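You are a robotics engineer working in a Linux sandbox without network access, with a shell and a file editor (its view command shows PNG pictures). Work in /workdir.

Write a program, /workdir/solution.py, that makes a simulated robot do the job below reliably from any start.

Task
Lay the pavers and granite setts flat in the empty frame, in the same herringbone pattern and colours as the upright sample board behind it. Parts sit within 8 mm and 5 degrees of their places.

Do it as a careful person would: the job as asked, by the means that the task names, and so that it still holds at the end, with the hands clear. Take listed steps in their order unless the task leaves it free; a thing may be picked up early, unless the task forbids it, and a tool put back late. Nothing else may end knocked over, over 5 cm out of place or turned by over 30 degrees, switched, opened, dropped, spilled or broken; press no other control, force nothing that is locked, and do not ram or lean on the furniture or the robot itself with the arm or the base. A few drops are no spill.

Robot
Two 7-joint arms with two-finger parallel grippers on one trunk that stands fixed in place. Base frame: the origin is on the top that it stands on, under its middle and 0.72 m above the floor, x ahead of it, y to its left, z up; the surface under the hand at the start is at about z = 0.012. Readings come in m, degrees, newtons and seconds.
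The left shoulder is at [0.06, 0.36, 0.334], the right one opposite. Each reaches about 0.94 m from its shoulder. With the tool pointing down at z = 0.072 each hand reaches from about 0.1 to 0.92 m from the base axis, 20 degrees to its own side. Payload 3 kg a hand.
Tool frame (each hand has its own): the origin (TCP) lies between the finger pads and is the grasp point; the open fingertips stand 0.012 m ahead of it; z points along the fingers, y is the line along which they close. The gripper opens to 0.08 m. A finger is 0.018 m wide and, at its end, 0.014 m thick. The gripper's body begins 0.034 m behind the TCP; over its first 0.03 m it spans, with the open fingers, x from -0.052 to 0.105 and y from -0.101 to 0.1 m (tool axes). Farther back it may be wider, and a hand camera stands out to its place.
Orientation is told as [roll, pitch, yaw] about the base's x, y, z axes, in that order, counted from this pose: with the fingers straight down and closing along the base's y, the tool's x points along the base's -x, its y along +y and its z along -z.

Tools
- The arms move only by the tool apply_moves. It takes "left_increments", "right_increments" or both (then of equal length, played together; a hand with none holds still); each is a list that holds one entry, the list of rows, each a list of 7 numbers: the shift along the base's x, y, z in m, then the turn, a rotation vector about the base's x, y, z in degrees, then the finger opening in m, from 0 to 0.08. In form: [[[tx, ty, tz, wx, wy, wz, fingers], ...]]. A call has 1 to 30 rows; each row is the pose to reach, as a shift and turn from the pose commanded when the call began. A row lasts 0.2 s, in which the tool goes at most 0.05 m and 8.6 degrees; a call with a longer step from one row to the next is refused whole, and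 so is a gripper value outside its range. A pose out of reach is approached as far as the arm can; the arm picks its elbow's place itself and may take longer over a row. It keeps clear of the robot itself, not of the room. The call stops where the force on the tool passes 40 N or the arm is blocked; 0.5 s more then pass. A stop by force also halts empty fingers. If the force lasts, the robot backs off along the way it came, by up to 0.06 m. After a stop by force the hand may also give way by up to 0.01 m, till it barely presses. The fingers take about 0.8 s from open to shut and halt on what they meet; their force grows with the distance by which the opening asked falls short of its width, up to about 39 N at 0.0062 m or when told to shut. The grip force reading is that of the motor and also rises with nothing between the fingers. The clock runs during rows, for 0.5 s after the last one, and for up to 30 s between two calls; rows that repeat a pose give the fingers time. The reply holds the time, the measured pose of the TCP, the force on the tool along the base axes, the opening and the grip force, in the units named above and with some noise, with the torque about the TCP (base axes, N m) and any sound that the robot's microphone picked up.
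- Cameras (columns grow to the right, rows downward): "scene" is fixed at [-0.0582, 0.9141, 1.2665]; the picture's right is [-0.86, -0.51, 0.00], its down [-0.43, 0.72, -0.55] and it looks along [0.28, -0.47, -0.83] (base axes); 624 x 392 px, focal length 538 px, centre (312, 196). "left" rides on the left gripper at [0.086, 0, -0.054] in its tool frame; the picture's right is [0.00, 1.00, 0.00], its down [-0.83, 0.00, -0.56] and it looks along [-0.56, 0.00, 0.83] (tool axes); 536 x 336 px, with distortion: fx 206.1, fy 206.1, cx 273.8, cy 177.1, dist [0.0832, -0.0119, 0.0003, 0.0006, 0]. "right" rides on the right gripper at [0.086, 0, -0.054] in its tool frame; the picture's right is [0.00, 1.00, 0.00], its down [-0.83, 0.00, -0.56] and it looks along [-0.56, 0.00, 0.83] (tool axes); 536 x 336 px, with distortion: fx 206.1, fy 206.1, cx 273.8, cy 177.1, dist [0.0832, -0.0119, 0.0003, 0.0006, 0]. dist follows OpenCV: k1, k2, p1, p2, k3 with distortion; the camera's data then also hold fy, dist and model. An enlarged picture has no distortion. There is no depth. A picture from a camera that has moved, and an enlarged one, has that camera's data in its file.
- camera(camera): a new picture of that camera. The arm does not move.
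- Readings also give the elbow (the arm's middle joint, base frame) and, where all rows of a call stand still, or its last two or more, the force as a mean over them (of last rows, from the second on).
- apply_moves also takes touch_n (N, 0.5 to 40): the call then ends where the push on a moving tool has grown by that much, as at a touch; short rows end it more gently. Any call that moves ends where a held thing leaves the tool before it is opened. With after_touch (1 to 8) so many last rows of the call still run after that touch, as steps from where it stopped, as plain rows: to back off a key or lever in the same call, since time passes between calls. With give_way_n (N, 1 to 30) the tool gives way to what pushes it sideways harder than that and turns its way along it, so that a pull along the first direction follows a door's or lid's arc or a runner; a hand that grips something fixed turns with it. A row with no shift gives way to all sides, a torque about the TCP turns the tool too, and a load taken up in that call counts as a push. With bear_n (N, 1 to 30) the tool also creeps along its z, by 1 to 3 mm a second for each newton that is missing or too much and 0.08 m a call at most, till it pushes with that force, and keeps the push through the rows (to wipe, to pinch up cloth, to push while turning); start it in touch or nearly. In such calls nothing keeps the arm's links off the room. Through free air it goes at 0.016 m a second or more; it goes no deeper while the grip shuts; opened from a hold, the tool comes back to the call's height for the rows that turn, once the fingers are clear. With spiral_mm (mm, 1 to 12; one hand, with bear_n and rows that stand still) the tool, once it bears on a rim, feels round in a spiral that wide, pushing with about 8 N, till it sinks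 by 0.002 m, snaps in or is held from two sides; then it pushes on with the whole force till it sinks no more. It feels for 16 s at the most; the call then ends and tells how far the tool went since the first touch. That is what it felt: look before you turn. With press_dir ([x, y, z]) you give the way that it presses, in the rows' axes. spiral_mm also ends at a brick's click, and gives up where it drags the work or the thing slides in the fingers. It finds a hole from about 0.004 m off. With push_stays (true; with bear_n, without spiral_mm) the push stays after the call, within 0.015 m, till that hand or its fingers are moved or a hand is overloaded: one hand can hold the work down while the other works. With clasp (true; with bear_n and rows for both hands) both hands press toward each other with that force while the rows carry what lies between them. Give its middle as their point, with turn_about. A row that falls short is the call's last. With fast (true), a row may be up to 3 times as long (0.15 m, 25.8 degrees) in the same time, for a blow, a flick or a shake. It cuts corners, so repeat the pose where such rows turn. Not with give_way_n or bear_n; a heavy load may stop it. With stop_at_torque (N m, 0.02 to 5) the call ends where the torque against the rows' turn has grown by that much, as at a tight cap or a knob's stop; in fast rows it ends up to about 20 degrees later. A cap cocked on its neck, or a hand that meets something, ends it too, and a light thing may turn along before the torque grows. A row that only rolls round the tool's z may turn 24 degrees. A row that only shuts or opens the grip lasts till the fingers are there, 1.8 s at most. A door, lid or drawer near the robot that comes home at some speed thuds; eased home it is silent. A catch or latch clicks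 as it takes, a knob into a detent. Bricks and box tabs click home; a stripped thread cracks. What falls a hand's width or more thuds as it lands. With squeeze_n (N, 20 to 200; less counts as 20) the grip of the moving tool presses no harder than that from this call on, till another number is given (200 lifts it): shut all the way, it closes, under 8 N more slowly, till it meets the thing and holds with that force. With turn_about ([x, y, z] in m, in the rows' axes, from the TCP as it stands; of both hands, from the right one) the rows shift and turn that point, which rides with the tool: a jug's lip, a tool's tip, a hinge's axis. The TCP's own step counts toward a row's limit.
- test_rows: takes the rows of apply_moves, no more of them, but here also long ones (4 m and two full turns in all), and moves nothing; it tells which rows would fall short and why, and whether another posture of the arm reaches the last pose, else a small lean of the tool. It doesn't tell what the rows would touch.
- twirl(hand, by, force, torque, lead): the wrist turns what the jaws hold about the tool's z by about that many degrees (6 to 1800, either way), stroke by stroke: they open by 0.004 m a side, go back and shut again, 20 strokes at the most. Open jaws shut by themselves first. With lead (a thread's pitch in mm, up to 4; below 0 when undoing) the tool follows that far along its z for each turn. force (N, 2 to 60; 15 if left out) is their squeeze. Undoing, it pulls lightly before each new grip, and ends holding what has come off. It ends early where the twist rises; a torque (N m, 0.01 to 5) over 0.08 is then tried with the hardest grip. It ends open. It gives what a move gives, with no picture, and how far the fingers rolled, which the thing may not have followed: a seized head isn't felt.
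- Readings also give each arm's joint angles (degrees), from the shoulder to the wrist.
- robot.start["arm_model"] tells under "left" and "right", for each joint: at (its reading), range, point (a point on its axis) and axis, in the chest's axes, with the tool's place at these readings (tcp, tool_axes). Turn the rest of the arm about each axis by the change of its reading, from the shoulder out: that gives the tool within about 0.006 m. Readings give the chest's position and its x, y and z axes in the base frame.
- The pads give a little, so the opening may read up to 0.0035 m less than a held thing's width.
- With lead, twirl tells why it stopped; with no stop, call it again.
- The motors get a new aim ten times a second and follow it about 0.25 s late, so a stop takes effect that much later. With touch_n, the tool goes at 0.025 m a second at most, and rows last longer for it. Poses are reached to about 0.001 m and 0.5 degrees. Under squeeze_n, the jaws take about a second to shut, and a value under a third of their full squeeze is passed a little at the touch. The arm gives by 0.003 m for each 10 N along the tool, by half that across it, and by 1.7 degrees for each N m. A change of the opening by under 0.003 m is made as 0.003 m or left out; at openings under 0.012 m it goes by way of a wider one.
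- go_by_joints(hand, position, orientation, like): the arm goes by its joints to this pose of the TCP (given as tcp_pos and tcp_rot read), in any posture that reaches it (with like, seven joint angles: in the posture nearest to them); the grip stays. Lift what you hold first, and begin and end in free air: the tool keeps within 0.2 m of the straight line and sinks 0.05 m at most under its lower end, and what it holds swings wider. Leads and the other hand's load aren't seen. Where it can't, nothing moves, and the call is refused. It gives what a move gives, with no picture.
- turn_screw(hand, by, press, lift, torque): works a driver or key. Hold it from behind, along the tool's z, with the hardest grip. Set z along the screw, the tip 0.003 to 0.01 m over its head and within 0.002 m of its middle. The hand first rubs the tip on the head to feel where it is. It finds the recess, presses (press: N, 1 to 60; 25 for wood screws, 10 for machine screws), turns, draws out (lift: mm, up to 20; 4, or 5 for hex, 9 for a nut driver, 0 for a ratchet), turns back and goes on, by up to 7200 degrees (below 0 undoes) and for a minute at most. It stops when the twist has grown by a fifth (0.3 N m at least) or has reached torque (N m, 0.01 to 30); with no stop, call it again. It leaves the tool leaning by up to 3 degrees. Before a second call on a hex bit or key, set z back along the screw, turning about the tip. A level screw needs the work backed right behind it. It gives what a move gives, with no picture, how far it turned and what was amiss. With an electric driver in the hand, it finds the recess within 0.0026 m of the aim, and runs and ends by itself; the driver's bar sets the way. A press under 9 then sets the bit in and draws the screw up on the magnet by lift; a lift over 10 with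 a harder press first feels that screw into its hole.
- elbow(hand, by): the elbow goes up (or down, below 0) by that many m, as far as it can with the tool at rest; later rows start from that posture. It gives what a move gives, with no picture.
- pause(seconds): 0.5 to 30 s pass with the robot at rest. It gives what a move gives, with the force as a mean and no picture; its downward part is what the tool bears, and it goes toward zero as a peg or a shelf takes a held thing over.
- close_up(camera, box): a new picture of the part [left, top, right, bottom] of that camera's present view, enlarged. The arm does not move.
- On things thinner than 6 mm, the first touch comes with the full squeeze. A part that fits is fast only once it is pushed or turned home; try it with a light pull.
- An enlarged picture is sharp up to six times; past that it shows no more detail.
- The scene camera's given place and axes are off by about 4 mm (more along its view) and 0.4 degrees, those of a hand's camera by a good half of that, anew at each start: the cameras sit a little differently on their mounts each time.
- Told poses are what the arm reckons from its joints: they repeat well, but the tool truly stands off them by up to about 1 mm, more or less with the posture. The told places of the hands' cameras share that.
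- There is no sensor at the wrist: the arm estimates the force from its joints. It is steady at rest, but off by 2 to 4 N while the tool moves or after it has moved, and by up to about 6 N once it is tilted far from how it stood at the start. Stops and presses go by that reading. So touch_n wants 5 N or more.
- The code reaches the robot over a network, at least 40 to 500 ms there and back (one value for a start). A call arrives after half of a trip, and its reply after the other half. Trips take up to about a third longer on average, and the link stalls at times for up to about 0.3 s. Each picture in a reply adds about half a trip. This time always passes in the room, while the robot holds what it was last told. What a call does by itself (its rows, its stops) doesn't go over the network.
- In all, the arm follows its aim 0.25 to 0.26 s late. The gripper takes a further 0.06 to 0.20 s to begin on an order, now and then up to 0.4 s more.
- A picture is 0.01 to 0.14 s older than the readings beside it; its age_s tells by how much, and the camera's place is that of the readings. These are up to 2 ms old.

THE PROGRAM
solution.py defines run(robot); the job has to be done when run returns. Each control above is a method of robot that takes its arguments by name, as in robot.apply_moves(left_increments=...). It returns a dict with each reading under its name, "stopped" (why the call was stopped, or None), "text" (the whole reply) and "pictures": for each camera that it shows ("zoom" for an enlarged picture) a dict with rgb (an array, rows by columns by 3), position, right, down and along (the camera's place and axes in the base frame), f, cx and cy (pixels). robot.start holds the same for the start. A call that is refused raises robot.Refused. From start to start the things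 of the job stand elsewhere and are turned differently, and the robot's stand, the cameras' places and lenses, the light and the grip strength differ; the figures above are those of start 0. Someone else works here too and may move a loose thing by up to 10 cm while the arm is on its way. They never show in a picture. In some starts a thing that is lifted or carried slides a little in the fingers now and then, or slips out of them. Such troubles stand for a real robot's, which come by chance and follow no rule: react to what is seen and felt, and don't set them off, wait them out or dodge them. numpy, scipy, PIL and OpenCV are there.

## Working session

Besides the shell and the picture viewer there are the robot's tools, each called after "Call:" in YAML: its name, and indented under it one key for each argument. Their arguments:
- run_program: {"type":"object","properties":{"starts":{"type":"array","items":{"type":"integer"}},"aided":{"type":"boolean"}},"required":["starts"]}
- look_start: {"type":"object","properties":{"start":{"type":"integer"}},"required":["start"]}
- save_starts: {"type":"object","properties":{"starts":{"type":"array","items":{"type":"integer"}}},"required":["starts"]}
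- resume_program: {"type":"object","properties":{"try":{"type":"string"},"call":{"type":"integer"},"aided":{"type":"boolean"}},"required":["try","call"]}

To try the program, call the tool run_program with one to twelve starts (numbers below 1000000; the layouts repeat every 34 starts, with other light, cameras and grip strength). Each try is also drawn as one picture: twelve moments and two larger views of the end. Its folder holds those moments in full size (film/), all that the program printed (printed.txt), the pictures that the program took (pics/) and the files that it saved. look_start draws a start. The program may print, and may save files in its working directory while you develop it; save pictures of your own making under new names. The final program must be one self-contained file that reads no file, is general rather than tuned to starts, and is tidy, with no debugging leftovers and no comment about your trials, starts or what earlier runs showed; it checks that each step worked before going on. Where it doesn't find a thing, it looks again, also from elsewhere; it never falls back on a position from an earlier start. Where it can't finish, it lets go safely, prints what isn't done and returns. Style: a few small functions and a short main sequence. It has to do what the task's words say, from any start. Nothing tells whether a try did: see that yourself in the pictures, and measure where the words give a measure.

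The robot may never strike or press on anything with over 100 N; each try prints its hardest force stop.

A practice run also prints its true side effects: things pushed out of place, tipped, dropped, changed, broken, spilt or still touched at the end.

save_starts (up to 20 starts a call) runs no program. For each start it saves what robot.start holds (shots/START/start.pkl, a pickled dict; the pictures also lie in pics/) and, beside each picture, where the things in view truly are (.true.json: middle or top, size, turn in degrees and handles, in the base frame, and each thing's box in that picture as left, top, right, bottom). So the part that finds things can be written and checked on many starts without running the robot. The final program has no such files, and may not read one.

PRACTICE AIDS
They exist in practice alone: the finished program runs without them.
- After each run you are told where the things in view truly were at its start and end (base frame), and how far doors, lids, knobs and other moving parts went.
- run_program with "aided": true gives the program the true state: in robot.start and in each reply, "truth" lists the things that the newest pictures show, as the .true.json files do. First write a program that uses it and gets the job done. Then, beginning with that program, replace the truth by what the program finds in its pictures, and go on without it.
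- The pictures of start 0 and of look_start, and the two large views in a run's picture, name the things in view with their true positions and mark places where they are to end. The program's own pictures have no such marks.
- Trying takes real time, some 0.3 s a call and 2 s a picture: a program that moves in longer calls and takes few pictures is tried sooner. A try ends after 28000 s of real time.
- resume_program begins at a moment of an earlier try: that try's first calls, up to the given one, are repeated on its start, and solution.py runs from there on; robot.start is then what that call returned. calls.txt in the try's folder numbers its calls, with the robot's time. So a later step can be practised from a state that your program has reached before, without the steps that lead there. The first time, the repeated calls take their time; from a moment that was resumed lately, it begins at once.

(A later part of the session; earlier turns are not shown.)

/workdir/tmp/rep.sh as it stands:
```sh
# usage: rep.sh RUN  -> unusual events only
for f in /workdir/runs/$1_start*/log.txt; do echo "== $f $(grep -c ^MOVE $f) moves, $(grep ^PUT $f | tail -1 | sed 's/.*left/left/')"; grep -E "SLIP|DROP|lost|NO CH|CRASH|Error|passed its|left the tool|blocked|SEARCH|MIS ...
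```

```bash
cd /workdir && ls && bash tmp/rep.sh 042 200 40 | head -150
```

```text
__pycache__
dev
dev_v1
dev_v10
dev_v11
dev_v12
dev_v2
dev_v3
dev_v4
dev_v5
dev_v6
dev_v7
dev_v8
dev_v9
pics
runs
shots
solution.py
start0
tmp
== /workdir/runs/042_start1/log.txt 26 moves, left 0
DROP beige [0.4746 -0.1032 0.092 0.1 0.1 -2] [('beige paver', [0.474, -0.099, 0.027], 8.0, 0)]
SLIPPED [0.4746 -0.1032 0.092 0.1 0.1 -2] 0.0
MISSING [] []
  lost red [0.5831 0.4853 0.015 0 0 18.58] 0.26 
MISSING [] []
DROP beige [0.4324 0.1546 0.0921 0.1 0.2 -3.7] [('beige paver', [0.433, 0.174, 0.057], -5.0, 0)]
SLIPPED [0.4324 0.1546 0.0921 0.1 0.2 -3.7] 0.0
  lost beige [0.4768 0.1514 0.027 0 0 6.181] 0.45 TRUE [-0.2 -1.6  0.   6.2] t0
  lost red [0.4001 0.1275 0.027 0 0 90.43] 0.44 TRUE [-0.9  0.5  0.   0.4] t0
  lost grey [0.5034 0.2116 0.027 0 0 -91.76] 0.26 TRUE [-0.6  6.6  0.  -1.8] t0
  SEARCH red 0.03 [0.4015 0.1203 0.0304 10.39 35.74 -83.86] 0.5 TRUE [ 0.5 -6.7  3.4  6.1] t0
  SEARCH red 0.05 [0.3906 0.1281 0.0257 -13.51 -2.763 118.5] 0.46 TRUE [-10.4   1.1  -1.3  28.5] t0
  SEARCH beige 0.03 [0.4326 0.1748 0.0567 -0.8791 -0.0339 -4.04] 0.64 TRUE [-0.4  0.8 -0.3  1. ] t0
  SEARCH beige 0.05 [0.4315 0.1658 0.047 1.64 -0.227 -1.97] 0.45 TRUE [ -1.5  -8.2 -10.    3. ] t0
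  SEARCH grey 0.03 [0.5026 0.2036 0.0304 15.9 -5.551 180] 0.6 TRUE [-1.4 -1.4  3.4  0. ] t0
  SEARCH grey 0.05 [0.5026 0.2106 0.0195 13.61 -5.968 185.3] 0.63 TRUE [-1.4  5.6 -7.5  5.3] t0
MISSING ['red', 'beige'] [('granite sett', [0.504, 0.205, 0.027], -180.0, 0), ('red paver', [0.401, 0.127, 0.027], 90.0, 0), ('beige paver', [0.477, 0.153, 0.027], 0.0, 0)]
MOVE clearings
  lost grey [0.4959 0.2109 0.0195 13.61 -5.968 183.2] 0.51 TRUE [-8.1  5.9 -7.5  3.2] t0
MISSING [] []
DROP grey [0.2976 -0.059 0.0911 -0.2 0.1 0.9] [('granite sett', [0.28, -0.057, 0.015], -91.0, 0)]
SLIPPED [0.2976 -0.059 0.0911 -0.2 0.1 0.9] 0.0
MISSING [] []
MOVE nudges
DROP grey [0.3751 0.2432 0.0917 0 -14.9 127] [('granite sett', [0.378, 0.317, 0.015], 140.0, 180)]
SLIPPED [0.3751 0.2432 0.0917 0 -14.9 127] 0.0
MISSING [] []
DROP grey [0.376 0.184 0.0911 -0.2 0.2 -27.4] [('granite sett', [0.378, 0.202, 0.057], 151.0, 180)]
SLIPPED [0.376 0.184 0.0911 -0.2 0.2 -27.4] 0.0
  lost beige [0.4322 0.2063 0.027 0 0 -4.512] 0.3 TRUE [ 5.2  0.3  0.  -3.5] t0
  SEARCH beige 0.03 [0.4403 0.2307 0.0472 -8.318 -21.84 103.5] 0.36 
  SEARCH beige 0.05 [0.4479 0.2346 0.0412 -3.448 -26.9 103.4] 0.35 
  SEARCH grey 0.03 [0.3764 0.2025 0.0573 0.1877 -0.0233 61.46] 0.72 TRUE [-1.6  0.5  0.3  0.5] t180
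  SEARCH grey 0.05 [0.3854 0.198 0.0469 3.514 -0.9473 60.61] 0.56 TRUE [  7.4  -4.  -10.1  89.6] t180
MISSING ['beige'] [('beige paver', [0.427, 0.206, 0.027], -1.0, 0)]
MOVE clearings
== /workdir/runs/042_start12/log.txt 30 moves, left 0
DROP grey [0.3017 0.0962 0.0917 0.1 0 95.9] []
SLIPPED [0.3017 0.0962 0.0917 0.1 0 95.9] 0.0
MISSING [] []
DROP grey [0.3041 -0.0765 0.0913 0 0.1 -104.8] []
SLIPPED [0.3041 -0.0765 0.0913 0 0.1 -104.8] 0.0
MISSING [] []
DROP beige [0.4509 0.2551 0.0916 0 -0.1 -6.1] []
SLIPPED [0.4509 0.2551 0.0916 0 -0.1 -6.1] 0.0
  lost red [0.3689 0.2834 0.015 0 0 10.58] 0.47 
  SEARCH red 0.03 [0.3636 0.2772 0.0238 -20.09 -25.99 5.165] 0.35 
  SEARCH red 0.05 [0.3635 0.2942 0.0178 -43.76 -11.03 -145.3] 0.4 
  SEARCH beige 0.03 [0.4522 0.264 0.043 -1.887 3.636 3.123] 0.65 
  SEARCH beige 0.05 [0.4517 0.2541 0.0344 -0.0087 3.599 3.788] 0.45 
MISSING ['red'] []
MOVE clearings
MOVE clearings
MOVE clearings
MOVE clearings
MOVE clearings
MOVE clearings
MOVE clearings
  right to [0.4579 -0.2116 0.0915 0 0 0.9511] 0 w 0.0145 [1.3, -1.3, -1.0] STOP 9  the held thing left the tool; the commanded pose is now the 1164.7
DROP beige [0.4547 -0.1923 0.0916 0.1 0 1] []
SLIPPED [0.4547 -0.1923 0.0916 0.1 0 1] 0.0
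MISSING [] []
DROP beige [0.426 -0.0022 0.0916 0.2 0.1 -0.2] []
SLIPPED [0.426 -0.0022 0.0916 0.2 0.1 -0.2] 0.0
MISSING [] []
MOVE nudges
MOVE shifts
== /workdir/runs/042_start15/log.txt 29 moves, left 0
DROP beige [0.4748 -0.0587 0.0911 0 0.3 8.9] [('beige paver', [0.488, -0.067, 0.045], -3.0, 0)]
SLIPPED [0.4748 -0.0587 0.0911 0 0.3 8.9] 0.0
  lost red [0.4492 -0.0941 0.015 0 0 21.78] 0.34 TRUE [-0.8 -1.1  0.  -7.2] t0
  SEARCH beige 0.03 [0.4865 -0.0674 0.0449 -1.163 0.1104 -3.3] 0.64 TRUE [-1.5 -0.4 -0.1 -0.3] t0
  SEARCH beige 0.05 [0.4859 -0.0782 0.035 -2.276 0.0537 -3.6] 0.45 TRUE [ -2.1 -11.2 -10.   -0.6] t0
  SEARCH red 0.03 [0.4169 -0.0832 0.0203 1.11 -13.49 113.9] 0.43 
  SEARCH red 0.05 [0.4216 -0.0817 0.0375 -16.56 -42.41 140.9] 0.3 
MISSING ['red'] [('red paver', [0.45, -0.093, 0.015], 29.0, 0)]
  left to [0.4594 0.586 0.11 0 0 17.18] 0 w 0.0119 [0.9, 0.2, 0.7] STOP 4  the held thing left the tool; the commanded pose is now the  247.4
SLIPPED [0.4594 0.5858 0.1104 0.2 -0.2 17] 0.0119
  SEARCH red 0.03 [0.4601 0.5205 0.0422 -27.43 -23 145.7] 0.27 
  SEARCH red 0.05 [0.4582 0.5034 0.0421 -44.36 19.83 5.495] 0.29 
MISSING ['red'] [('red paver', [0.45, -0.093, 0.015], 29.0, 0)]
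DROP red [0.4744 0.205 0.1103 0 -0.2 -71.3] [('red paver', [0.468, 0.226, 0.057], -71.0, 0), ('red paver', [0.45, -0.093, 0.015], 29.0, 0)]
SLIPPED [0.4744 0.205 0.1103 0 -0.2 -71.3] 0.0
  lost beige [0.4754 0.2631 0.027 0 0 -195.5] 0.38 TRUE [ -0.6   8.1   0.  -15.5] t0
  lost grey [0.5027 0.2021 0.027 0 0 -92.65] 0.24 TRUE [-0.3  1.1  0.  -4.7] t0
  SEARCH beige 0.03 [0.4279 0.3201 0.0589 5.274 -4.811 132.2] 0.35 
  SEARCH beige 0.05 [0.4178 0.3028 0.055 26.3 0.1137 24.83] 0.33 TRUE [-9.2 -2.2 28.  24.8] t0
  SEARCH grey 0.03 [0.501 0.2937 0.054 -23 -48.23 -15.57] 0.25 
  SEARCH grey 0.05 [0.4904 0.2678 0.0366 -66.5 21.65 -16.46] 0.33 TRUE [ 14.4  12.8   9.6 -16.5] t0
  SEARCH red 0.03 [0.4672 0.2263 0.0564 -0.1625 -1.108 -71.02] 0.81 TRUE [-0.8  0.3 -0.6 -0. ] t0
  SEARCH red 0.05 [0.475 0.2284 0.0458 -7.937 -0.0884 -69.82] 0.57 TRUE [  7.    2.4 -11.2   1.2] t0
MISSING ['grey', 'red', 'beige'] [('granite sett', [0.503, 0.201, 0.027], -178.0, 0), ('red paver', [0.45, -0.093, 0.015], 29.0, 0), ('beige paver', [0.476, 0.255, 0.027], -180.0, 0)]
MOVE clearings
  lost red [0.4549 0.2304 0.027 0 0 102] 0.17 
  SEARCH red 0.03 [0.5979 0.2752 0.078 -10.01 2.561 39.47] 0.29 
  SEARCH red 0.05 [0.6146 0.2635 0.0652 -5.847 -13.48 -56.88] 0.31 
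MISSING ['red'] [('red paver', [0.45, -0.093, 0.015], 29.0, 0)]
DROP red [0.4746 0.1442 0.11 0.1 -0.2 -84.5] [('red paver', [0.395, 0.138, 0.027], -64.0, 180), ('red paver', [0.45, -0.093, 0.015], 29.0, 0)]
SLIPPED [0.4746 0.1442 0.11 0.1 -0.2 -84.5] 0.0
  SEARCH red 0.03 [0.4197 0.1482 0.0583 -21.85 -26.78 67.7] 0.23 
  SEARCH red 0.05 [0.4163 0.1518 0.0564 20.9 -37.16 88.66] 0.24 
MISSING ['red'] [('red paver', [0.45, -0.093, 0.015], 29.0, 0)]
DROP red [0.4507 0.1758 0.11 0 0 89.6] [('red paver', [0.45, -0.093, 0.015], 29.0, 0), ('red paver', [0.437, 0.174, 0.027], 109.0, 0)]
SLIPPED [0.4507 0.1758 0.11 0 0 89.6] 0.0
  SEARCH red 0.03 [0.453 0.1549 0.0588 2.556 10 133.9] 0.42 
  SEARCH red 0.05 [0.4485 0.1572 0.0553 14.19 -20.79 -53.03] 0.41 
MISSING ['red'] [('red paver', [0.45, -0.093, 0.015], 29.0, 0)]
MOVE nudges
== /workdir/runs/042_start19/log.txt 28 moves, left 0
DROP grey [0.4044 0.116 0.0912 0.1 0 49.3] [('granite sett', [0.373, 0.082, 0.037], 77.0, 90)]
SLIPPED [0.4044 0.116 0.0912 0.1 0 49.3] 0.0
  SEARCH grey 0.03 [0.3764 0.0904 0.0437 6.625 38.9 -99.15] 0.42 TRUE [3.4 8.4 6.7 3.8] t90
  SEARCH grey 0.05 [0.373 0.0825 0.0364 0.3909 -0.3171 -13.12] 0.69 TRUE [-0.   0.5 -0.6 89.9] t90
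MISSING [] []
MOVE clearings
DROP grey [0.3745 0.1776 0.1113 0.3 -3 -7.9] [('granite sett', [0.476, 0.176, 0.025], -172.0, 90)]
SLIPPED [0.3745 0.1776 0.1113 0.3 -3 -7.9] 0.0
  SEARCH grey 0.03 [0.4814 0.1804 0.0296 -28.77 8.295 -166.5] 0.35 TRUE [5.4 4.4 4.6 5.5] t90
  SEARCH grey 0.05 [0.4752 0.1762 0.0247 0.1612 -0.1169 8.658] 0.68 TRUE [-0.8  0.2 -0.3  0.7] t90
MISSING [] []
DROP beige [0.4756 0.0525 0.0991 -0.1 0.1 -0.1] [('beige paver', [0.474, -0.025, 0.027], -6.0, 180)]
SLIPPED [0.4756 0.0525 0.0991 -0.1 0.1 -0.1] 0.0
MISSING [] []
DROP grey [0.3361 -0.1697 0.0995 0.1 0.2 -118.8] []
SLIPPED [0.3361 -0.1697 0.0995 0.1 0.2 -118.8] 0.0
  SEARCH grey 0.03 [0.3773 -0.192 0.0322 -7.511 -42.81 6.21] 0.45 
  SEARCH grey 0.05 [0.3681 -0.1897 0.037 -0.5932 -3.039 97.09] 0.69 
MISSING [] []
  lost grey [0.2175 -0 0.015 -0.1 0 14.5] 0.16 
MISSING [] []
MOVE nudges
DROP beige [0.3746 -0.0496 0.1132 -0.3 0 -0.1] []
SLIPPED [0.3746 -0.0496 0.1132 -0.3 0 -0.1] 0.0
MISSING [] []
MOVE nudges
MOVE clearings
  lost grey [0.4596 -0.3441 0.025 0 0 -11.74] 0.5 
  lost beige [0.4701 -0.2871 0.015 0 0 3.632] 0.47 
MISSING [] []
MOVE clearings
  lost grey [0.4637 0.2376 0.025 0 0 -97] 0.41 
MISSING [] []
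MOVE shifts
  lost beige [0.4737 -0.2909 0.015 0 0 18.76] 0.41 
MISSING [] []
== /workdir/runs/042_start4/log.txt 24 moves, left 0
DROP grey [0.3544 0.194 0.0911 0.1 0.1 87] [('granite sett', [0.416, 0.167, 0.027], -127.0, 180)]
SLIPPED [0.3544 0.194 0.0911 0.1 0.1 87] 0.0
MISSING [] []
```

```bash
cd /workdir; cat dev/build.py; cat tmp/meas.py; cat tmp/m34.py | head -30
```

```text
import sys,glob,re
final='final' in sys.argv
extra=[a for a in sys.argv[1:] if a.endswith('.py')]
files=sorted(glob.glob('/workdir/dev/p[0-9]_*.py'))
if extra: files=[f for f in files if not f.endswith('_main.py')]+extra
src=''.join(open(f).read() for f in files)
DBG='''
np.set_printoptions(precision=4, suppress=True, linewidth=200)
TRUTH, SHOTS, MM, _LOG = [], [], np.array([1e3, 1e3, 1e3, 1, 1, 1]), []
SITE, HELDP = [], []
def dump(arm, reply):
    import pickle, sys
    s = SITE[0] if SITE else None
    fr = sys._getframe(2)
    d = dict(hand=arm.name, pose=arm.pose, width=arm.width, mount=arm.mount.copy(), truth=list(TRUTH), by=fr.f_code.co_name, bias=arm.bias, frame=s.frame.pose if s else None,
             parts=[(p.kind, p.size, p.pose) for p in s.parts] if s else [], board=[(p.kind, p.size, p.pose) for p in s.board] if s else [],
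             in_hand=fr.f_locals.get("part_in_hand"), kind=getattr(fr.f_locals.get("part"), "kind", None))
    SHOTS.append(d)
    with open("dump.pkl", "ab") as f: pickle.dump(d, f)
def log(*a):
    if not _LOG: _LOG.append(open("log.txt", "w"))
    print(*[np.array2string(x, precision=4 if abs(x).max(initial=0) < 1e9 else 1, separator=" ", formatter={"float_kind": lambda v: f"{round(v, 4):.4g}"}) if isinstance(x, np.ndarray) else x for x in a], file=_LOG[0], flush=True)
'''
if final:
    src=''.join(l for l in src.splitlines(True) if not l.rstrip().endswith('#D'))
else:
    src=src.replace('\nLONG, WIDE',DBG+'\nLONG, WIDE',1)
    src+='''

_run = run
def run(robot):
    try: _run(robot)
    except Exception:
        import traceback; log("CRASH", traceback.format_exc()); print(traceback.format_exc()[-600:])
'''
open('/workdir/solution.py','w').write(src)
print(len(src.splitlines()),'lines')
import sys,re,numpy as np
PAT={'G':[(3,6),(3,4),(3,0),(2,0),(0,4),(0,0)],'B':[(2.5,5),(2.5,1),(1.5,6),(1.5,2),(0.5,3)],'R':[(3,2.5),(2,3.5),(1,4.5),(1,0.5),(0,5.5),(0,1.5)]}
def meas(name,fx,fy,txt):
    worst=0;wa=0;used=set()
    for k,x,y,a in re.findall(r'([GBR]) (\S+) (\S+) (\S+)',txt):
        x,y,a=float(x),float(y),float(a)
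        d=[np.hypot(x-fx-(i-1.5)*.052,y-fy-(j-3)*.052) for i,j in PAT[k]]
        used.add((k,int(np.argmin(d)))); worst=max(worst,min(d))
        per=90 if k=='G' else 180; a0=90 if k=='R' else 0
        wa=max(wa,abs((a-a0+per/2)%per-per/2))
    miss=[(k,PAT[k][i]) for k in PAT for i in range(len(PAT[k])) if (k,i) not in used]
    print(name,len(used),'places; worst %.1f mm %.0f deg; unlisted'%(worst*1e3,wa),miss)
from meas import meas
meas(32,.425,.15,"G .502 -.002 -90 B .426 .304 -180 B .477 .254 0 G .503 .305 -90 R .453 .177 -90 R .503 .125 -90 R .401 .228 -90 R .401 .02 -90 G .451 -.001 -90 B .426 .1 0 B .478 .049 -1 B .375 .151 0 G .349 .202 -179 G .35 -.004 90 R .35 .279 -90 R .35 .073 91")
meas(33,.425,.05,"G .503 .102 -90 B .375 .051 0 B .426 0 0 G .502 -.103 0 R .452 .076 -90 R .504 .025 90 R .349 -.026 -90 R .349 .18 89 G .452 -.106 -90 B .426 .206 0 B .478 -.052 0 B .477 .153 0 G .504 .206 0 G .348 -.106 2 R .401 -.08 90 R .401 .127 91")
meas(230,.425,.05,"G .503 -.105 -90 B .478 .154 0 B .426 .204 0 G .452 -.104 -91 R .349 .178 -90 R .503 .024 90 R .401 .128 -91 R .35 -.027 90 G .503 .204 -180 B .427 -.002 180 B .477 -.052 180 B .374 .05 0 G .349 .102 179 G .349 -.104 -90 R .401 -.079 -90 R .453 .076 90")
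meas(231,.375,.1,"G .453 -.057 -180 B .325 .101 -1 B .377 .257 0 G .3 .151 -90 R .352 -.027 -90 R .453 .076 90 R .299 .024 91 R .403 .126 -90 G .402 -.054 -90 B .428 .204 0 B .428 -.001 -180 B .376 .05 0 G .453 .154 0 G .302 -.053 -180 R .299 .229 -90 R .351 .179 -90")
meas(204,.425,.15,"G .503 .303 0 B .478 .253 0 B .375 .149 0 G .351 .2 -90 R .401 .226 -90 R .452 .175 -91 R .349 .073 -89 R .401 .021 91 G .452 -.004 91 B .427 .304 0 B .477 .047 -180 B .427 .098 -1 G .503 .201 180 G .349 -.006 -88 R .35 .278 90 R .503 .123 -90")
meas(213,.425,.05,"G .503 -.105 -90 B .426 .002 1 B .477 -.052 1 G .451 -.105 -91 R .348 -.026 -90 R .503 .025 -90 R .401 .129 90 R .452 .078 91 G .347 -.103 -88 B .376 .051 2 B .426 .206 180 B .477 .155 0 G .348 .102 -92 G .502 .102 -180 R .401 -.076 90 R .347 .179 -91")
```

```bash
cd /workdir && ls runs/042_start12 runs/042_start12/film; for s in 12 15 19; do echo == $s; wc -l runs/042_start$s/calls.txt; tail -2 runs/042_start$s/calls.txt | cut -c1-200; awk '{print $2,$3}' runs/042_start$s/calls.txt | head -3; done
```

```text
runs/042_start12:
calls.txt
dump.pkl
film
film.png
log.txt
pics
printed.txt
solution.py

runs/042_start12/film:
00_0s.png
01_41s.png
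02_107s.png
03_164s.png
04_237s.png
05_372s.png
06_510s.png
07_786s.png
08_924s.png
09_1083s.png
10_1337s.png
11_1480s.png
== 12
3211 runs/042_start12/calls.txt
3210 1480.3 s go_by_joints
3211 1480.3 s camera
1.4 s
2.7 s
5.2 s
== 15
751 runs/042_start15/calls.txt
750 1268.5 s go_by_joints
751 1268.6 s camera
1.2 s
2.6 s
5.4 s
== 19
723 runs/042_start19/calls.txt
722 1154.0 s go_by_joints
723 1154.1 s camera
1.2 s
2.3 s
4.1 s
```

```bash
cd /workdir && python3 - <<'E'
from PIL import Image
import glob
ims=[Image.open(sorted(glob.glob(f'runs/042_start{s}/film/*.png'))[-1]).convert('RGB') for s in (12,15,19)]
print([i.size for i in ims])
w,h=ims[0].size
S=Image.new('RGB',(w*3,h))
for k,i in enumerate(ims): S.paste(i,(k*w,0))
S.save('tmp/s042.png')
E
awk '{print $4}' runs/042_start12/calls.txt | sort | uniq -c; ls runs/042_start12/pics | tail -5
```

```text
[(640, 400), (640, 400), (640, 400)]
    463 apply_moves
      1 camera
    167 close_up
     25 go_by_joints
      5 pause
   2550 test_rows
636_zoom.png
640_zoom.json
640_zoom.png
649_zoom.json
649_zoom.png
```

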